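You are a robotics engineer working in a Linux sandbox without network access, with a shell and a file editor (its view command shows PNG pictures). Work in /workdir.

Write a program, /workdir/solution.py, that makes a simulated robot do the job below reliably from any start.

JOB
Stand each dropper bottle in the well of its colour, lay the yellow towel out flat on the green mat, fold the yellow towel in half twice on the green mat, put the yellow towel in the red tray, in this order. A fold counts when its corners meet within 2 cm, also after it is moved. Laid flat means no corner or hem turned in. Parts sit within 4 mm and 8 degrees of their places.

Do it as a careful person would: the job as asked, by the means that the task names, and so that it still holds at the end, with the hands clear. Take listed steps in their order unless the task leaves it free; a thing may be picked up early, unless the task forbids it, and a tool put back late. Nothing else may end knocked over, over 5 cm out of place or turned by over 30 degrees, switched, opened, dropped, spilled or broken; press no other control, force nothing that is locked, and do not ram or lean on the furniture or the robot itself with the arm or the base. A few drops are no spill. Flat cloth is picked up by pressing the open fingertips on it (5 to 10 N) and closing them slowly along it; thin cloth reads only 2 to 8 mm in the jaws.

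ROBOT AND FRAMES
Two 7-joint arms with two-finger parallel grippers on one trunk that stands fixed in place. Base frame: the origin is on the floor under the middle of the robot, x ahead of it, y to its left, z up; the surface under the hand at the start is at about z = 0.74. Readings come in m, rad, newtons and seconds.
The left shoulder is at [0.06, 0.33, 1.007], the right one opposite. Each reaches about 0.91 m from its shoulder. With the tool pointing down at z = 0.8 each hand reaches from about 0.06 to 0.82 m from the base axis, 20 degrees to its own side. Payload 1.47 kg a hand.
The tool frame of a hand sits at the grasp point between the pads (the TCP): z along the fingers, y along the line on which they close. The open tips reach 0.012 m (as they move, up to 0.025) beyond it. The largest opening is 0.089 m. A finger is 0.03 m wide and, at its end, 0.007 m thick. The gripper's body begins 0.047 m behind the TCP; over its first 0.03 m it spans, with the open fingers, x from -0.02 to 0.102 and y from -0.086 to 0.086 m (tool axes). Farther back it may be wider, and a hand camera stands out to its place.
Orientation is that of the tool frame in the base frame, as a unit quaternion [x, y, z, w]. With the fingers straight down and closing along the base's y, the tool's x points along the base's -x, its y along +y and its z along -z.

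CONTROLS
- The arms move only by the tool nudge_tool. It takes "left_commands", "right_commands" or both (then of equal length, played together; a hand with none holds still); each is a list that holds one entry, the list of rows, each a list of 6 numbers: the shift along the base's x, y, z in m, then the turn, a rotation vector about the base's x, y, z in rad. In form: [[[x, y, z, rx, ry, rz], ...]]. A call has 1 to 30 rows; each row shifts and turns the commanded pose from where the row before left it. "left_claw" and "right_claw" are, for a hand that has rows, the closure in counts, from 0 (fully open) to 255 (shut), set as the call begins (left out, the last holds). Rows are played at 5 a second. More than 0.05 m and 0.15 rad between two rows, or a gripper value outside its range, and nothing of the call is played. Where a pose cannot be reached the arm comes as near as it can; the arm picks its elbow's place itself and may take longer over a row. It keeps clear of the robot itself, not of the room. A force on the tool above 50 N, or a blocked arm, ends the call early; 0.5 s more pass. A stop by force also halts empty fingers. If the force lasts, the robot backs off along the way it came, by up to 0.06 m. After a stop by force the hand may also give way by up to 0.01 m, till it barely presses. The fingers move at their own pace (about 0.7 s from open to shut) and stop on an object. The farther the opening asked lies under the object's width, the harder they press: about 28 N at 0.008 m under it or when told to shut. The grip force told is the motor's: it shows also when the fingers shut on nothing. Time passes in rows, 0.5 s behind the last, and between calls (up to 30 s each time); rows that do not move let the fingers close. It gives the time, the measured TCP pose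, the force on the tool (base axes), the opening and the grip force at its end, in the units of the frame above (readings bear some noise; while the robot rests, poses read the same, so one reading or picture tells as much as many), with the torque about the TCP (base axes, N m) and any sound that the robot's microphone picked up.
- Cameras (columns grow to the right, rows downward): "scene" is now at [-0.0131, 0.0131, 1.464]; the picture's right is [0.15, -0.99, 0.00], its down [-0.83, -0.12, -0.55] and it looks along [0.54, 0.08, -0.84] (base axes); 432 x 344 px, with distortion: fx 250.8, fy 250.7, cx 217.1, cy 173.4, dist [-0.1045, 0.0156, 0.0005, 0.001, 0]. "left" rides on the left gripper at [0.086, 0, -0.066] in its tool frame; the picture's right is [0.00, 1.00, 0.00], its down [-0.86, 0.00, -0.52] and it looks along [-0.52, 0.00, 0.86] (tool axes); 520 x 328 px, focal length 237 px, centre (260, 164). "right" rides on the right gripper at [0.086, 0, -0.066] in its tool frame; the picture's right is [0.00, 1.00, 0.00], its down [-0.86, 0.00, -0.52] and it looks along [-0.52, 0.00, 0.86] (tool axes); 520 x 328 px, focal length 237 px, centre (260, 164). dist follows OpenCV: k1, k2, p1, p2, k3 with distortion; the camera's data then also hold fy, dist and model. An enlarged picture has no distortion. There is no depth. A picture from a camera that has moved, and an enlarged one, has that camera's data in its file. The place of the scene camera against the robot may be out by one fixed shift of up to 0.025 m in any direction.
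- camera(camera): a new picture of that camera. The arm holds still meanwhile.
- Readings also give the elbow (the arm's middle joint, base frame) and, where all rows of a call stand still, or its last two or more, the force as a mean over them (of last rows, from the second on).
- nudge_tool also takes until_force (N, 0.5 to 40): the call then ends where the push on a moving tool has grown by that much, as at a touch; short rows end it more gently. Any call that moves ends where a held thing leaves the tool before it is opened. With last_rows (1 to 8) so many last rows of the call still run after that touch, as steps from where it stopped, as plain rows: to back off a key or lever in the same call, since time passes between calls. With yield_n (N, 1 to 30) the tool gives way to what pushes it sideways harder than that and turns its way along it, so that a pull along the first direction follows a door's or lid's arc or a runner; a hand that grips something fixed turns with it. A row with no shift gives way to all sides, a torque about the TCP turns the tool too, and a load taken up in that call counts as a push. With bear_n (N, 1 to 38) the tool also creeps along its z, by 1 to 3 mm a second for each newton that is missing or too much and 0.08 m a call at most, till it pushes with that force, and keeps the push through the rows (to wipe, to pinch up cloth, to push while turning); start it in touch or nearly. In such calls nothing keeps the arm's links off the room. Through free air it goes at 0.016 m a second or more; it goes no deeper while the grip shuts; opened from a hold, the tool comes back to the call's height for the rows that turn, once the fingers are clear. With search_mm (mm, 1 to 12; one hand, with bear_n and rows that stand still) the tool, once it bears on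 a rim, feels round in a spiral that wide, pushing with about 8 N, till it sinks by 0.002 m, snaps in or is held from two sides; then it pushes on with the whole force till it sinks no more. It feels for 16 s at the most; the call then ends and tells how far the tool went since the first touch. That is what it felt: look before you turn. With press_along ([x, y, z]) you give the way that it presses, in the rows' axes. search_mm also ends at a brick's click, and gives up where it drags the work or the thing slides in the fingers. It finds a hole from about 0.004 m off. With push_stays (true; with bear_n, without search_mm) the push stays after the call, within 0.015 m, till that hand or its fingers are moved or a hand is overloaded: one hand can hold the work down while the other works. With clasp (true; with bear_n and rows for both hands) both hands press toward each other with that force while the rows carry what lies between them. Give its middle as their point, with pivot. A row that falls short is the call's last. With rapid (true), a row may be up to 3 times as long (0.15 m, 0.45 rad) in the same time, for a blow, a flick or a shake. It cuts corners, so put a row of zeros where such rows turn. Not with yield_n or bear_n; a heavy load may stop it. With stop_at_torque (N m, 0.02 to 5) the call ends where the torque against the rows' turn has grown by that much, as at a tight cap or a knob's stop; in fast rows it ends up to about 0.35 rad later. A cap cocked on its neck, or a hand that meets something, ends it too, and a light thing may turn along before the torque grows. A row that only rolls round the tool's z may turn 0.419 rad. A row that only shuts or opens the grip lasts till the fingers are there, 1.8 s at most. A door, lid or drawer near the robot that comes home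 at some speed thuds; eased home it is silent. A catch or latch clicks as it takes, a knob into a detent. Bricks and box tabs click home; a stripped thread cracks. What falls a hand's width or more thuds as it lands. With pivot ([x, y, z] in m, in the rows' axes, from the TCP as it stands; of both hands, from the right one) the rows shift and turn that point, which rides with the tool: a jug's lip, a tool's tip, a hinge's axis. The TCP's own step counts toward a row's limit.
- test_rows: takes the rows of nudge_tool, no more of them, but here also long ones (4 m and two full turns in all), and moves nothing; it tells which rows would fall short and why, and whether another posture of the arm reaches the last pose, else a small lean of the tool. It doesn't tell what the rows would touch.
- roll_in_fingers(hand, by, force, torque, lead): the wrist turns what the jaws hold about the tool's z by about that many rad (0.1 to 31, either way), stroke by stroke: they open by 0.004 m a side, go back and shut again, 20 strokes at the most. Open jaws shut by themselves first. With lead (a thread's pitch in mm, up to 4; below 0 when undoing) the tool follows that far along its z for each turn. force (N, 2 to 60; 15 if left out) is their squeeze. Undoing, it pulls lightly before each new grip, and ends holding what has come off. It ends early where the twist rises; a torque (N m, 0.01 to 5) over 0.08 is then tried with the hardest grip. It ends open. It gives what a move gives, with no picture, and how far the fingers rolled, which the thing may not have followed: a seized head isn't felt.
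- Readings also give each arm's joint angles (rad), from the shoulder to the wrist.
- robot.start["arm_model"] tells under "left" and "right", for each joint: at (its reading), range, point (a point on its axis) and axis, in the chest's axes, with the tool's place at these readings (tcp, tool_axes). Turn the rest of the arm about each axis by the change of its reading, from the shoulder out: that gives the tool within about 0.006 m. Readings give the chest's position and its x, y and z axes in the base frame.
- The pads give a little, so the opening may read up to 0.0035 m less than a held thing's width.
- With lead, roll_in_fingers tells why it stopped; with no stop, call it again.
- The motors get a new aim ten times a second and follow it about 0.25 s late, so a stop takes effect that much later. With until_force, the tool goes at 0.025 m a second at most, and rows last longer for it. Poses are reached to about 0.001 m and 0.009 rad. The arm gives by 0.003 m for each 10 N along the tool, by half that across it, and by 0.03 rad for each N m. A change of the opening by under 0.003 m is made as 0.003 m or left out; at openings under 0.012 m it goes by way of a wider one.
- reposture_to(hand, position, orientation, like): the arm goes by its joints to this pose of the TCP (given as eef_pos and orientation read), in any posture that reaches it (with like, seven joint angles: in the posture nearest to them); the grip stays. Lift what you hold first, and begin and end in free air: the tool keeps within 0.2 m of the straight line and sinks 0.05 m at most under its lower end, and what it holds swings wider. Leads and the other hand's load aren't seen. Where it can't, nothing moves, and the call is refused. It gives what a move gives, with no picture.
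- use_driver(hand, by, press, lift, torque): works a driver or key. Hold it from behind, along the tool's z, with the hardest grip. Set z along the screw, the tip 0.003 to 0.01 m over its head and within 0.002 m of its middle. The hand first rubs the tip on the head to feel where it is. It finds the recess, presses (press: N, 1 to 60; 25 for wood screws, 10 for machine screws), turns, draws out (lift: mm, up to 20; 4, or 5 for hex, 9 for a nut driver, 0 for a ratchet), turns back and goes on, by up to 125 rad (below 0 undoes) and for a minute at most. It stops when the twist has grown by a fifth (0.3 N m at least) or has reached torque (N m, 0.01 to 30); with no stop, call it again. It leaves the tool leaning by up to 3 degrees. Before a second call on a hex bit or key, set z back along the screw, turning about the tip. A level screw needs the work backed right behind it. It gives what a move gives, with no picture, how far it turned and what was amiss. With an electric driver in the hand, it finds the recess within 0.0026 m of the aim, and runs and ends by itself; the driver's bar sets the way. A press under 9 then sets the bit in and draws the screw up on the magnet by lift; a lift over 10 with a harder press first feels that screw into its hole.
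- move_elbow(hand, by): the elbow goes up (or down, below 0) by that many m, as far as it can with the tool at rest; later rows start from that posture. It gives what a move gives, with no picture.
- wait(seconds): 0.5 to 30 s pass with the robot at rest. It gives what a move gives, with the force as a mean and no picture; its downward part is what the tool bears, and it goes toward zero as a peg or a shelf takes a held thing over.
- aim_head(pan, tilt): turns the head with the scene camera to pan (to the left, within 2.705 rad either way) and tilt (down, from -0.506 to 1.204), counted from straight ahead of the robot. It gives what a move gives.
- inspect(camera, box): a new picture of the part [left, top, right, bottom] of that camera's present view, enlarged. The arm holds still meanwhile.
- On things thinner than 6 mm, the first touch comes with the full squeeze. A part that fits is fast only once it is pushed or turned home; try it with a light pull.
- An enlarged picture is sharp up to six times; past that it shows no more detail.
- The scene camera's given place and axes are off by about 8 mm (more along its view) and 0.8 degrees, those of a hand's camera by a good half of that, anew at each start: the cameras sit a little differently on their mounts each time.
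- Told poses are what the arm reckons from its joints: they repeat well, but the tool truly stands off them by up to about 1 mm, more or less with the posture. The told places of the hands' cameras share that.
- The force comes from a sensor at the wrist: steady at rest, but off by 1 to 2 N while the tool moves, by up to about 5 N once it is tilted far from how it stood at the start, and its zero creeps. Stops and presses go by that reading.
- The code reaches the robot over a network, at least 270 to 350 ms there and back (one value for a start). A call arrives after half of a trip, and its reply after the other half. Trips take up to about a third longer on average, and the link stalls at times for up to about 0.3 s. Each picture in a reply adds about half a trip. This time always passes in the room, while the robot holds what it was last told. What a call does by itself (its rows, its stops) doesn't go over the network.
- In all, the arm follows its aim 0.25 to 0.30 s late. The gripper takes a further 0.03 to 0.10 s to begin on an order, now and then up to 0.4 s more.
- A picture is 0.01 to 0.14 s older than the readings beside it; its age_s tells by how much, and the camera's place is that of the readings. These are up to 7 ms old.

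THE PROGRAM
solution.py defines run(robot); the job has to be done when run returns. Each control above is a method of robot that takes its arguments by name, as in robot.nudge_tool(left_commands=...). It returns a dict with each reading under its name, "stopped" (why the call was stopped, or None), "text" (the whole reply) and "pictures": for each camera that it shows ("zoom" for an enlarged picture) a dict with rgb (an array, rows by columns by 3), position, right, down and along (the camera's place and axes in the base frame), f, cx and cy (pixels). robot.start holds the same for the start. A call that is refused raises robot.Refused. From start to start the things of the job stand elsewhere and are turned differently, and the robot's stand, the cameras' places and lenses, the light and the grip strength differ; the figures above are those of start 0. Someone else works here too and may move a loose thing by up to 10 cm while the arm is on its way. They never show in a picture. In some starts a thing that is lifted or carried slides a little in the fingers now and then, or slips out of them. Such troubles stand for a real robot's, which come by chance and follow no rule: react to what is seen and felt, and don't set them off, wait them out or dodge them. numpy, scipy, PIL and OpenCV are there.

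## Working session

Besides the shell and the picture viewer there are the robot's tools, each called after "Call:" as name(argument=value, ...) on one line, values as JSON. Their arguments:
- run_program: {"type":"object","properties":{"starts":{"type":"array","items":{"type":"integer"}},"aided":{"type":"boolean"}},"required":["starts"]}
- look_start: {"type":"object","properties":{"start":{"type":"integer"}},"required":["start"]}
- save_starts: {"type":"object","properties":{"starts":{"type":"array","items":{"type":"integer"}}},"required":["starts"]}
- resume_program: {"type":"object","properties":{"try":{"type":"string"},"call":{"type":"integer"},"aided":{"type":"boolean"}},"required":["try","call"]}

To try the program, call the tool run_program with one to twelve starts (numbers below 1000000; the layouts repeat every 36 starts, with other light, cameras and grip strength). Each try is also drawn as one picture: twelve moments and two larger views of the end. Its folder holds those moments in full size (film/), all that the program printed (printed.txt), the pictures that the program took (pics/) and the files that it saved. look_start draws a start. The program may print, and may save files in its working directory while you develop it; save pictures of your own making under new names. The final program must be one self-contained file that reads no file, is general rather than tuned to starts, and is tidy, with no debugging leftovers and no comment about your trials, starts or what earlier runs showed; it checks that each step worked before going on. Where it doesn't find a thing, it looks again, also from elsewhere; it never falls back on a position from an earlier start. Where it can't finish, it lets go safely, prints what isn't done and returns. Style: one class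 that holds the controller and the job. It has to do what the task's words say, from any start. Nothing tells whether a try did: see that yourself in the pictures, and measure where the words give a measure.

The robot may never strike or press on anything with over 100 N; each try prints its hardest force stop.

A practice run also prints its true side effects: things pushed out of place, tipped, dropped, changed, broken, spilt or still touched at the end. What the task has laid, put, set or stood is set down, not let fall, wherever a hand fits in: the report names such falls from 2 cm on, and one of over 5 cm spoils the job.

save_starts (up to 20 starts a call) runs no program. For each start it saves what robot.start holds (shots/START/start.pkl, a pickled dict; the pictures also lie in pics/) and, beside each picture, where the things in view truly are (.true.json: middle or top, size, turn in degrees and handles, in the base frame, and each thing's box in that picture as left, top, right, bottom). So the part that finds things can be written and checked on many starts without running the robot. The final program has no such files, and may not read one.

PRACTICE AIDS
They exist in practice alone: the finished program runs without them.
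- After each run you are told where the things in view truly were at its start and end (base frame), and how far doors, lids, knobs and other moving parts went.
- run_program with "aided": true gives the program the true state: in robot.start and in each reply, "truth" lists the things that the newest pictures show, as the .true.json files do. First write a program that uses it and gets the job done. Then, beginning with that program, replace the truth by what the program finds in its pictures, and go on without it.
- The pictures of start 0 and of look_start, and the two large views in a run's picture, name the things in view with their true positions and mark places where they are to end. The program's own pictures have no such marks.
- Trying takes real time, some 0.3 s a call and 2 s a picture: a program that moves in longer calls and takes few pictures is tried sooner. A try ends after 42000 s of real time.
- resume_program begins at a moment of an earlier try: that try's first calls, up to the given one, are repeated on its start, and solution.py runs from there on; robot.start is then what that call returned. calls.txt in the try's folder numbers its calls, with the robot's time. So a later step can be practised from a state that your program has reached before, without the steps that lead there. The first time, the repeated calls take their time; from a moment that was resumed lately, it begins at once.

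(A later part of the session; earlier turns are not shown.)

View /workdir/dev/v.png

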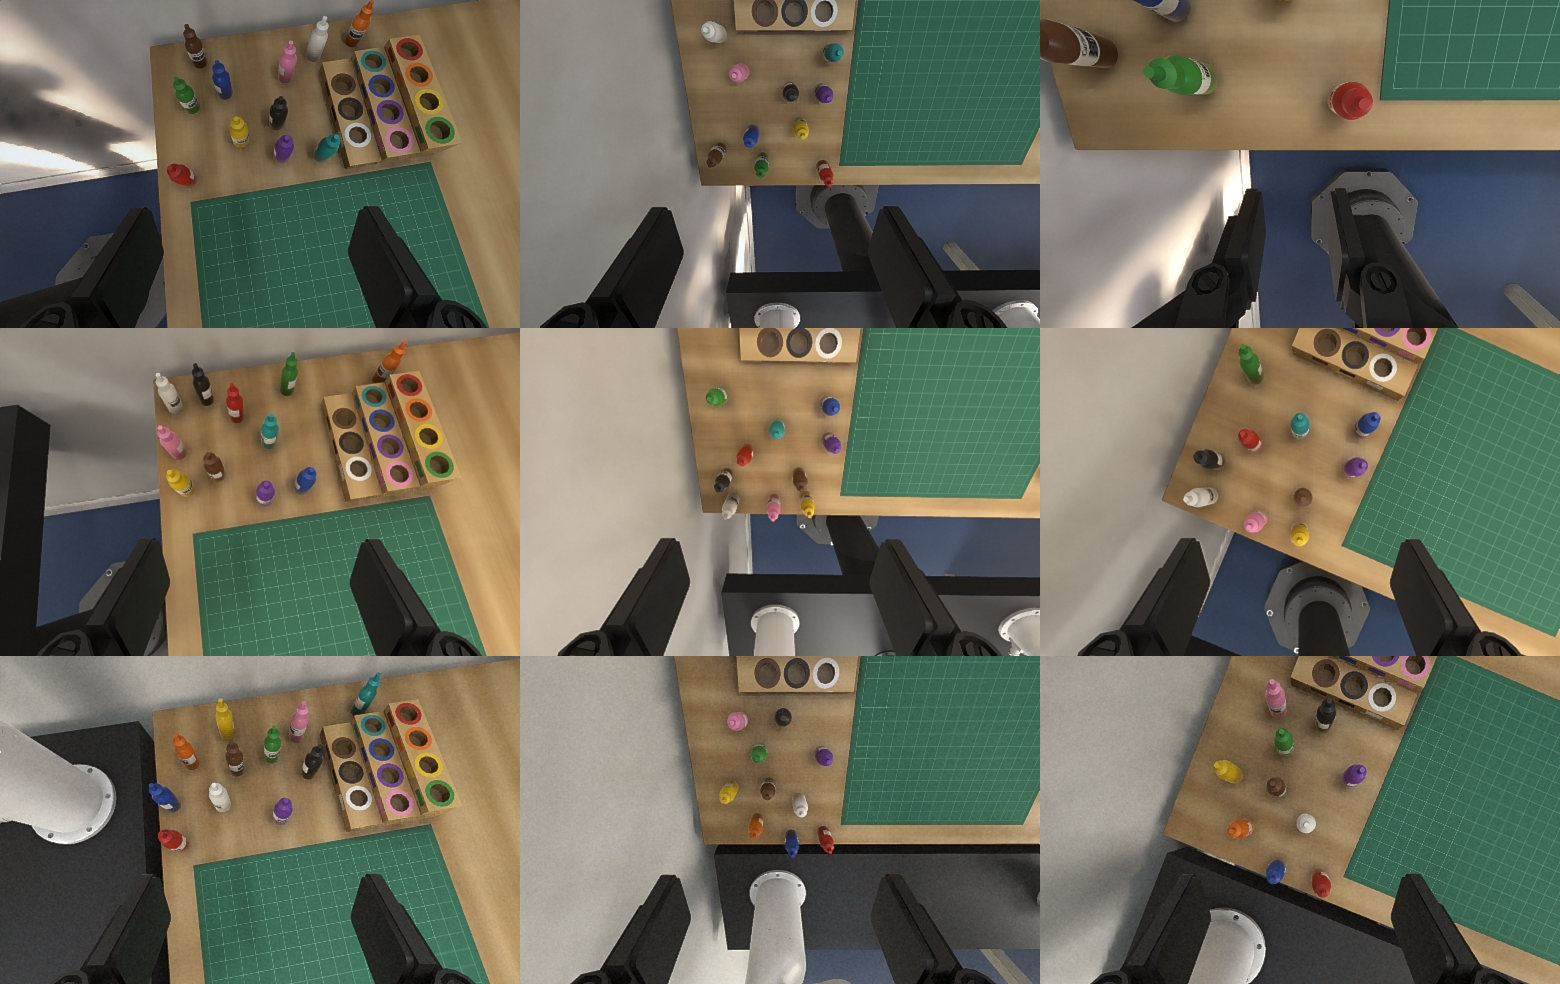

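```bash
cd /workdir; ls; ls src dev; wc -l src/*
```

```text
dev
m0.png
m1.png
pics
runs
shots
solution.py
src
start0
v.png
dev:
a.png
build.py
cal.py
dbg.py
e1.py
e2.py
e3.py
fake.py
g.py
geo.py
gv.py
kin.py
lib.py
m0.png
m1.png
m2.png
montage.py
off.py
ov.py
t.py
t2.py
tb.py
tile.py
tv.py
v.png
x1.py
x2.py
x3.py
x4.py
x5.py
x6.py
x7.py
x8.py

src:
bottles.py
core.py
fold.py
head.py
survey.py
towel.py
vision.py
  282 src/bottles.py
  329 src/core.py
   90 src/fold.py
   62 src/head.py
  117 src/survey.py
  303 src/towel.py
   89 src/vision.py
 1272 total
```

```bash
cd /workdir; cat src/head.py src/core.py
```

```text
"""Racks the dropper bottles, then spreads the towel, folds it twice and puts it in the tray."""
from itertools import combinations, product

import cv2
import numpy as np
from scipy import ndimage
from scipy.optimize import least_squares, linear_sum_assignment, minimize
from scipy.spatial.transform import Rotation

HANDS = ('left', 'right')
SIDE = {'left': 1.0, 'right': -1.0}
UP = np.array([0.0, 0.0, 1.0])
RED, GREEN, BLUE = range(3)
JAW_SPAN = 0.089
CAMERA_AT = np.array([0.086, 0.0, -0.066])  # in the tool frame
SIGHT = 0.32                                # tool tilt at which its camera has a clear view straight down
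# Balls that enclose a hand: x, y, z in the tool frame, and radius.
HAND_BALLS = np.array([
    [0, 0, -0.02, 0.022], [0, 0.035, -0.06, 0.022], [0, -0.035, -0.06, 0.022],
    [0, 0.025, -0.1, 0.036], [0, -0.025, -0.1, 0.036], [0, 0, -0.15, 0.045],
    [-0.05, 0, -0.11, 0.028], [0.086, 0, -0.068, 0.022], [0.06, 0, -0.1, 0.015]])
# The middles of the wells' rings, from the middle of the stand's foot, lowest row first.
WELLS = np.array([(x, y, z) for x, z, count in ((-0.046, 0.0238, 3), (0.0, 0.0397, 4), (0.046, 0.0556, 4))
                  for y in 0.042 * (np.arange(count) - (count - 1) / 2)])
RING_RADIUS = 0.0189
WELL_DEPTH = 0.02
# A bottle's outline (foot, both flanks, top): height, radius, and angle round its axis from the seen side.
BOTTLE_OUTLINE = np.array([
    [(0.0, 0.0125, angle) for angle in np.linspace(-1.1, 1.1, 6)],
    *([(height, 0.0125, side) for height in (0.002, 0.007, 0.012, 0.038, 0.042, 0.046)] for side in (-1.57, 1.57)),
    [(height, radius, side * angle) for side in (-1, 1)
     for height, radius, angle in ((0.046, 0.0125, 2.0), (0.063, 0.0086, 1.7), (0.064, 0.0086, 2.3))]])
BOTTLE_HEIGHT = 0.077
CAP_FOOT = 0.054                             # height on a bottle at which the finger tips grip its cap
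CAP_OPENING = 0.032
TOWEL_SIDE = 0.3
PINCH = 0.05                                 # opening for a pinch of cloth
PINCH_INSET = 0.039                          # of a pinch's middle from the hem
CREASE_PINCH = 0.043
TRAY_SIDE = 0.216
TRAY_HEIGHT = 0.028


class Job:
    """The controller of the two arms, and the job done with it."""

    def __init__(self, robot):
        self.robot = robot
        self.state = robot.start
        self.model = {hand: self.read_model(hand) for hand in HANDS}
        self.mount = {hand: np.eye(4) for hand in HANDS}
        self.lens = {hand: self.read_lens(hand) for hand in HANDS}
        self.table_z = 0.74
        self.mat_z = 0.742
        self.wall_y = self.model['left']['point'][0, 1] + 0.16  # taken as near until it is seen
        self.boxes = []
        self.wood = None
        self.mat = self.mat_size = self.mat_yaw = None
        self.stand = self.stand_yaw = self.well_colours = None
        self.feet = {}
        self.racked = []
        self.tray = self.tray_yaw = None

    # ------------------------------------------------------------------ poses

    @staticmethod
    def frame(place, yaw=0.0, tilt=0.0):
        """Tool pointing down, its camera side towards yaw, its fingers tilted that way."""
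        pose = np.eye(4)
        pose[:3, :3] = Rotation.from_euler('ZYX', [yaw, -tilt, np.pi]).as_matrix()
        pose[:3, 3] = place
        return pose

    @staticmethod
    def moved(pose, shift=(0, 0, 0), turn=(0, 0, 0), to=None):
        """The pose shifted (or put at a place) and turned about the base's axes."""
        new = pose.copy()
        new[:3, :3] = Rotation.from_rotvec(turn).as_matrix() @ pose[:3, :3]
        new[:3, 3] = (pose[:3, 3] if to is None else np.asarray(to)) + shift
        return new

    @staticmethod
    def step(a, b):
        """Shift and rotation vector from pose(s) a to pose(s) b."""
        turn = Rotation.from_matrix(b[..., :3, :3] @ np.swapaxes(a[..., :3, :3], -1, -2))
        return np.concatenate([b[..., :3, 3] - a[..., :3, 3], turn.as_rotvec()], -1)

    @staticmethod
    def unit(vector):
        return vector / (np.linalg.norm(vector, axis=-1, keepdims=True) + 1e-12)

    @staticmethod
    def heading(vector):
        return np.arctan2(vector[1], vector[0])

    @staticmethod
    def towards(angle):
        return np.array([np.cos(angle), np.sin(angle)])

    @staticmethod
    def wrapped(angle):
        return (angle + np.pi) % (2 * np.pi) - np.pi

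    @staticmethod
    def tip_reach(opening):
        """How far the finger tips stand beyond the TCP."""
        return 0.025 - 0.013 * (opening / JAW_SPAN) ** 3

    def pose(self, hand):
        pose = np.eye(4)
        pose[:3, :3] = Rotation.from_quat(self.state[hand + '_orientation']).as_matrix()
        pose[:3, 3] = self.state[hand + '_eef_pos']
        return pose

    def joints(self, hand):
        return np.array(self.state[hand + '_joint angles'])

    def width(self, hand):
        return self.state[hand + '_width']

    def force(self, hand):
        return np.array(self.state[hand + '_ft_force'])

    # ------------------------------------------------------------- kinematics

    def read_model(self, hand):
        start = self.robot.start
        model = {key: np.array(value, float) for key, value in start['arm_model'][hand].items()}
        model['point'] += start['chest position']
        model['tcp'] += start['chest position']
        model['axis'] = self.unit(model['axis'])
        model['tool_axes'] = Rotation.from_matrix(model['tool_axes'].T).as_matrix()
        return model

    def forward(self, hand, q):
        """Joint points, joint axes and tool poses for a stack of postures."""
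        model = self.model[hand]
        turn, shift = np.tile(np.eye(3), (len(q), 1, 1)), np.zeros((len(q), 3))
        points, axes = np.zeros((2, len(q), 7, 3))
        for j in range(7):
            points[:, j] = turn @ model['point'][j] + shift
            axes[:, j] = turn @ model['axis'][j]
            spin = Rotation.from_rotvec(axes[:, j] * (q[:, [j]] - model['at'][j])).as_matrix()
            turn = spin @ turn
            shift = np.einsum('nij,nj->ni', spin, shift - points[:, j]) + points[:, j]
        tool = np.tile(np.eye(4), (len(q), 1, 1))
        tool[:, :3, :3] = turn @ model['tool_axes']
        tool[:, :3, 3] = turn @ model['tcp'] + shift
        return points, axes, tool

    def inverse(self, hand, q, poses, swivel=None, rounds=3):
        """Postures near q for the poses, and the misses. Swivel swings the elbow inwards."""
        low, high = self.model[hand]['range'].T
        scale = np.array([1, 1, 1, 0.3, 0.3, 0.3])
        for _ in range(rounds):
            points, axes, tool = self.forward(hand, q)
            error = self.step(tool, poses) * scale
            miss = np.linalg.norm(error, axis=1)
            slope = np.concatenate([np.cross(axes, tool[:, None, :3, 3] - points), axes], 2) * scale
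            if swivel is not None:
                line = self.unit(points[:, 4] - points[:, 0])
                inward = self.unit(np.cross(line, UP)) * SIDE[hand]
                upward = np.cross(inward, line) * SIDE[hand]
                a, b = (((points[:, 3] - points[:, 0]) * v).sum(1, keepdims=True) for v in (inward, upward))
                across = (inward * b - upward * a) / (a * a + b * b)
                swing = (np.cross(axes, points[:, [3]] - points) * across[:, None]).sum(2, keepdims=True)
                swing[:, 3:] = 0
                slope = np.concatenate([slope, 0.1 * swing], 2)
                error = np.c_[error, 0.1 * (swivel - np.arctan2(a, b)[:, 0])]
            normal = slope.transpose(0, 2, 1) @ slope + 1e-4 * np.eye(error.shape[1])
            change = (slope @ np.linalg.solve(normal, error[..., None]))[..., 0]
            change *= np.minimum(1, 0.4 / (np.abs(change).max(1, keepdims=True) + 1e-9))
            q = np.clip(q + change, low, high)
        return q, miss

    def follow(self, hand, q, paths, parts=6):
        """The postures an arm runs through along straight paths, and its worst miss."""
        trail, worst = [q], np.zeros(len(q))
        for k in range(paths.shape[1] - 1):
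            step = self.step(paths[:, k], paths[:, k + 1])
            for share in np.arange(1, parts + 1) / parts:
                poses = paths[:, k].copy()
                poses[:, :3, 3] += share * step[:, :3]
                poses[:, :3, :3] = Rotation.from_rotvec(share * step[:, 3:]).as_matrix() @ poses[:, :3, :3]
                q, miss = self.inverse(hand, q, poses, rounds=4)
                worst = np.maximum(worst, miss)
                trail.append(q)
        return np.stack(trail, 1), worst

    def balls(self, hand, q):
        """Balls (x, y, z, radius) around an arm: base to forearm, wrist, then hand."""
        points, axes, tool = self.forward(hand, q.reshape(-1, 7))
        shoulder, elbow, wrist, flange = (points[:, j] for j in (0, 3, 4, 6))
        hub, bulge, back, cheek = (SIDE[hand] * axes[:, j] for j in (1, 3, 4, 5))
        arm = [(shoulder - 0.2 * UP, 0.065), (shoulder - 0.1 * UP, 0.065), (shoulder, 0.065),
               (shoulder + 0.055 * hub, 0.06), ((shoulder + elbow) / 2, 0.06), (elbow, 0.06),
               (elbow + 0.08 * bulge, 0.062), (wrist + 0.27 * back + 0.055 * bulge, 0.062),
               (wrist + 0.17 * back, 0.055), (wrist + 0.08 * back + 0.04 * cheek, 0.045),
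               (wrist + 0.055 * cheek, 0.05), (wrist, 0.05), (flange - 0.11 * tool[:, :3, 2], 0.045),
               (flange - 0.04 * tool[:, :3, 2], 0.045)]
        arm += [(tool[:, :3, :3] @ ball[:3] + tool[:, :3, 3], ball[3]) for ball in HAND_BALLS]
        balls = np.stack([np.c_[centre, np.full(len(centre), radius)] for centre, radius in arm], 1)
        return balls.reshape(q.shape[:-1] + balls.shape[1:])

    @staticmethod
    def gap(a, b):
        """The least distance between two sets of balls."""
        a, b = a[..., :, None, :], b[..., None, :, :]
        return (np.linalg.norm(a[..., :3] - b[..., :3], axis=-1) - a[..., 3] - b[..., 3]).min((-1, -2))

    @staticmethod
    def squeeze(room, least, easy):
        """A cost that is zero with easy room, one with the least, and prohibitive below."""
        return np.clip((easy - room) / (easy - least), 0, None) ** 2 + 100 * (room < least)

    def strain(self, hand, q, balls):
        """The cost of postures for being near joint limits, the room or the robot itself."""
        low, high = self.model[hand]['range'].T
        centres, radii = balls[..., :3], balls[..., 3]
        cost = self.squeeze(np.minimum(q - low, high - q).min(-1), 0.15, 0.75)
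        cost += self.squeeze(q[..., 3], 0.6, 0.9)
        cost += self.squeeze(self.gap(balls[..., :5, :], balls[..., 9:, :]), 0.005, 0.04)
        mast = np.linalg.norm(centres[..., :2] - [-0.04, 0], axis=-1) - radii - 0.05
        cost += self.squeeze(mast.min(-1), 0.0, 0.03)
        cost += self.squeeze((centres[..., 4:, 2] - radii[..., 4:]).min(-1) - self.table_z, 0.003, 0.01)
        cost += self.squeeze(self.wall_y - (centres[..., 1] + radii).max(-1), 0.004, 0.035)
        for near, far in self.boxes:
            outside = np.maximum(np.maximum(near - centres, centres - far), 0)
            cost += self.squeeze((np.linalg.norm(outside, axis=-1) - radii).min(-1), 0.002, 0.015)
        return cost

    def in_reach(self, hand, pose):
        """The pose, its tool tipped away from the shoulder as far as the reach demands."""
        shoulder = self.model[hand]['point'][0]
        axis = self.unit(np.cross(pose[:3, 3] - shoulder, UP))
        for angle in np.arange(0, 1.4, 0.05):
            tipped = self.moved(pose, turn=axis * angle)
            along = tipped[:3, 2]
            span = tipped[:3, 3] - 0.247 * along - shoulder
            if np.hypot(span @ along, np.linalg.norm(np.cross(span, along)) - 0.076) < 0.615:
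                break
        return tipped

    # --------------------------------------------------------------- planning

    def rate(self, hand, paths, costs):
        """Rates each path from several postures; the first of each is the one rows lead to."""
        paths, now = np.array(paths), self.joints(hand)
        count = len(paths)
        lead = np.stack([np.tile(self.pose(hand), (count, 1, 1)), paths[:, 0]], 1)
        by_rows, miss = self.follow(hand, np.tile(now, (count, 1)), lead, parts=10)
        entries, misses = [by_rows], [miss]
        swivels = (0.35, 0.7, 1.05) if hand == 'left' else (-0.4, 0.0, 0.5)
        for swivel, bend in product(swivels, (-1, 1)):
            seed = np.array([1.4 * bend * np.sign(swivel), 0.6 * bend, -1.4 * bend * np.sign(swivel), 1.9, 0, 1.3, 0])
            q, miss = self.inverse(hand, np.tile(seed, (count, 1)), paths[:, 0], swivel, rounds=18)
            entries.append(now + np.linspace(0, 1, 11)[:, None] * (q - now)[:, None])
            misses.append(miss)
        entry, miss = np.concatenate(entries), np.concatenate(misses)
        index = np.tile(np.arange(count), len(entries))
        by_joints = np.arange(len(index)) >= count
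        keep = miss < 0.002
        entry, index, by_joints = entry[keep], index[keep], by_joints[keep]
        if not len(index):
            return []
        trail, miss = self.follow(hand, entry[:, -1], paths[index])
        balls, entry_balls = self.balls(hand, trail), self.balls(hand, entry)
        on_entry = self.strain(hand, entry, entry_balls)
        heights = entry_balls[:, :, -len(HAND_BALLS), 2]
        sag = heights[:, [0, -1]].min(1) - heights.min(1)
        cost = (np.asarray(costs)[index] + self.strain(hand, trail, balls).max(1) + 100 * (miss > 0.002)
                + 0.3 * np.maximum(on_entry.max(1) - on_entry[:, 0], 0) + 30 * (sag > 0.035)
                + 0.15 * by_joints + 0.02 * np.abs(entry[:, -1] - now).sum(1))
        return [dict(index=index[k], path=paths[index[k]], posture=entry[k, -1], by_joints=by_joints[k],
                     cost=cost[k], balls=balls[k], entry=entry_balls[k]) for k in np.argsort(cost)[:40]]

    def plan(self, choices):
        """Picks for each hand one of its (paths, costs), clear of the other arm; None if none is."""
        rated = {hand: [option for option in self.rate(hand, *choices[hand]) if option['cost'] < 25]
                 for hand in choices}
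        best, least = None, 25.0
        for options in product(*rated.values()):
            plan = dict(zip(rated, options))
            cost = sum(option['cost'] for option in options)
            if cost >= least:
                continue
            left, right = (plan.get(hand) or dict.fromkeys(
                ('entry', 'balls'), self.balls(hand, self.joints(hand)[None])) for hand in HANDS)
            cost += self.squeeze(self.gap(left['balls'], right['balls']).min(), 0.004, 0.04)
            left_first = min(self.gap(left['entry'], right['entry'][:1]).min(),
                             self.gap(left['entry'][-1:], right['entry']).min())
            right_first = min(self.gap(left['entry'][:1], right['entry']).min(),
                              self.gap(left['entry'], right['entry'][-1:]).min())
            cost += 0.3 * self.squeeze(max(left_first, right_first), 0.004, 0.04)
            if cost < least:
                order = HANDS if left_first > right_first else HANDS[::-1]
                best, least = {hand: plan[hand] for hand in order if hand in plan}, cost
        return best

    def enter(self, plan, opening=None):
        """Brings the hands to the first poses of a plan, in the planned postures."""
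        for hand, option in plan.items():
            first = option['path'][0]
            if option['by_joints']:
                self.reposture(hand, first, option['posture'])
            if not self.move({hand: [first]}, opening=opening):
                return False
        return True

    def travel(self, hand, poses, costs=None, opening=None):
        """Takes a free hand to the easiest of the poses."""
        plan = self.plan({hand: ([[pose] for pose in poses], costs or [0.0] * len(poses))})
        return plan is not None and self.enter(plan, opening)

    # ----------------------------------------------------------------- motion

    def call(self, control, **arguments):
        reply = getattr(self.robot, control)(**arguments)
        if 'left_eef_pos' in reply:
            self.state = reply
        return reply

    def reposture(self, hand, pose, posture):
        try:
            self.call('reposture_to', hand=hand, position=pose[:3, 3].tolist(), like=posture.tolist(),
                      orientation=Rotation.from_matrix(pose[:3, :3]).as_quat().tolist())
        except self.robot.Refused:
            return False
        return not self.state['stopped']

    def play(self, rows, opening=None, **options):
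        """Plays rows for one or both hands; False if a call was cut short."""
        for first in range(0, len(next(iter(rows.values()))), 30):
            arguments = dict(options)
            for hand in rows:
                arguments[hand + '_commands'] = [np.asarray(rows[hand][first:first + 30], float).tolist()]
                if opening is not None:
                    arguments[hand + '_claw'] = int(np.clip(round(255 * (1 - opening / JAW_SPAN)), 0, 255))
            reply = self.call('nudge_tool', **arguments)
            if reply['stopped'] or 'out of reach' in reply['text']:
                return False
        return True

    def move(self, paths, speed=0.24, settle=0, **options):
        """Moves the hands together in straight lines through their poses."""
        steps = {hand: self.step(np.array([self.pose(hand), *path[:-1]]), np.array(path))
                 for hand, path in paths.items()}
        stack = np.array(list(steps.values()))
        counts = np.maximum(np.linalg.norm(stack[..., :3], axis=-1) / (0.2 * speed),
                            np.linalg.norm(stack[..., 3:], axis=-1) / 0.14).max(0)
        counts = np.maximum(np.ceil(counts), 1).astype(int)
        rows = {hand: np.r_[np.repeat(step / counts[:, None], counts, 0), np.zeros((settle, 6))]
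                for hand, step in steps.items()}
        return self.play(rows, **options)

    def leave(self, paths, speed=0.1):
        """Moves hands away from what they have let go of, also where its leaving ends a call."""
        for k in range(len(next(iter(paths.values())))):
            leg = {hand: path[k:k + 1] for hand, path in paths.items()}
            if not self.move(leg, speed) and 'left the tool' in self.state['text']:
                self.move(leg, speed)

    def shift(self, hands, by, **options):
        return self.move({hand: [self.moved(self.pose(hand), by)] for hand in hands}, **options)

    def stay(self, hands, rows=1, **options):
        return self.play({hand: np.zeros((rows, 6)) for hand in hands}, **options)

    def park(self, hand):
        """Lifts a free hand and takes it to its own side, out of the other's way."""
        self.rise([hand])
        place = np.array([0.33, 0.3 if hand == 'left' else -0.4, 1.08])
        if np.linalg.norm(self.pose(hand)[:3, 3] - place) > 0.02:
            self.travel(hand, [self.frame(place, yaw) for yaw in (0.0, -0.6, 0.6)], [0.0, 0.1, 0.1])

    def rise(self, hands, height=0.2):
        low = [hand for hand in hands if self.pose(hand)[2, 3] < self.table_z + height - 0.01]
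        if low:
            tops = {hand: self.moved(self.pose(hand), to=[*self.pose(hand)[:2, 3], self.table_z + height])
                    for hand in low}
            self.move({hand: [self.in_reach(hand, top)] for hand, top in tops.items()})

    def unfold_arms(self):
        """Swings the left elbow away from the wall, then turns both hands' cameras outwards."""
        pose = self.pose('left')
        elbow = self.state['left_elbow']
        if elbow[1] > 0.25:
            posture, _ = self.inverse('left', self.joints('left')[None], pose[None], 0.5, rounds=18)
            self.reposture('left', pose, posture[0])
        self.park('right')
        self.park('left')
```

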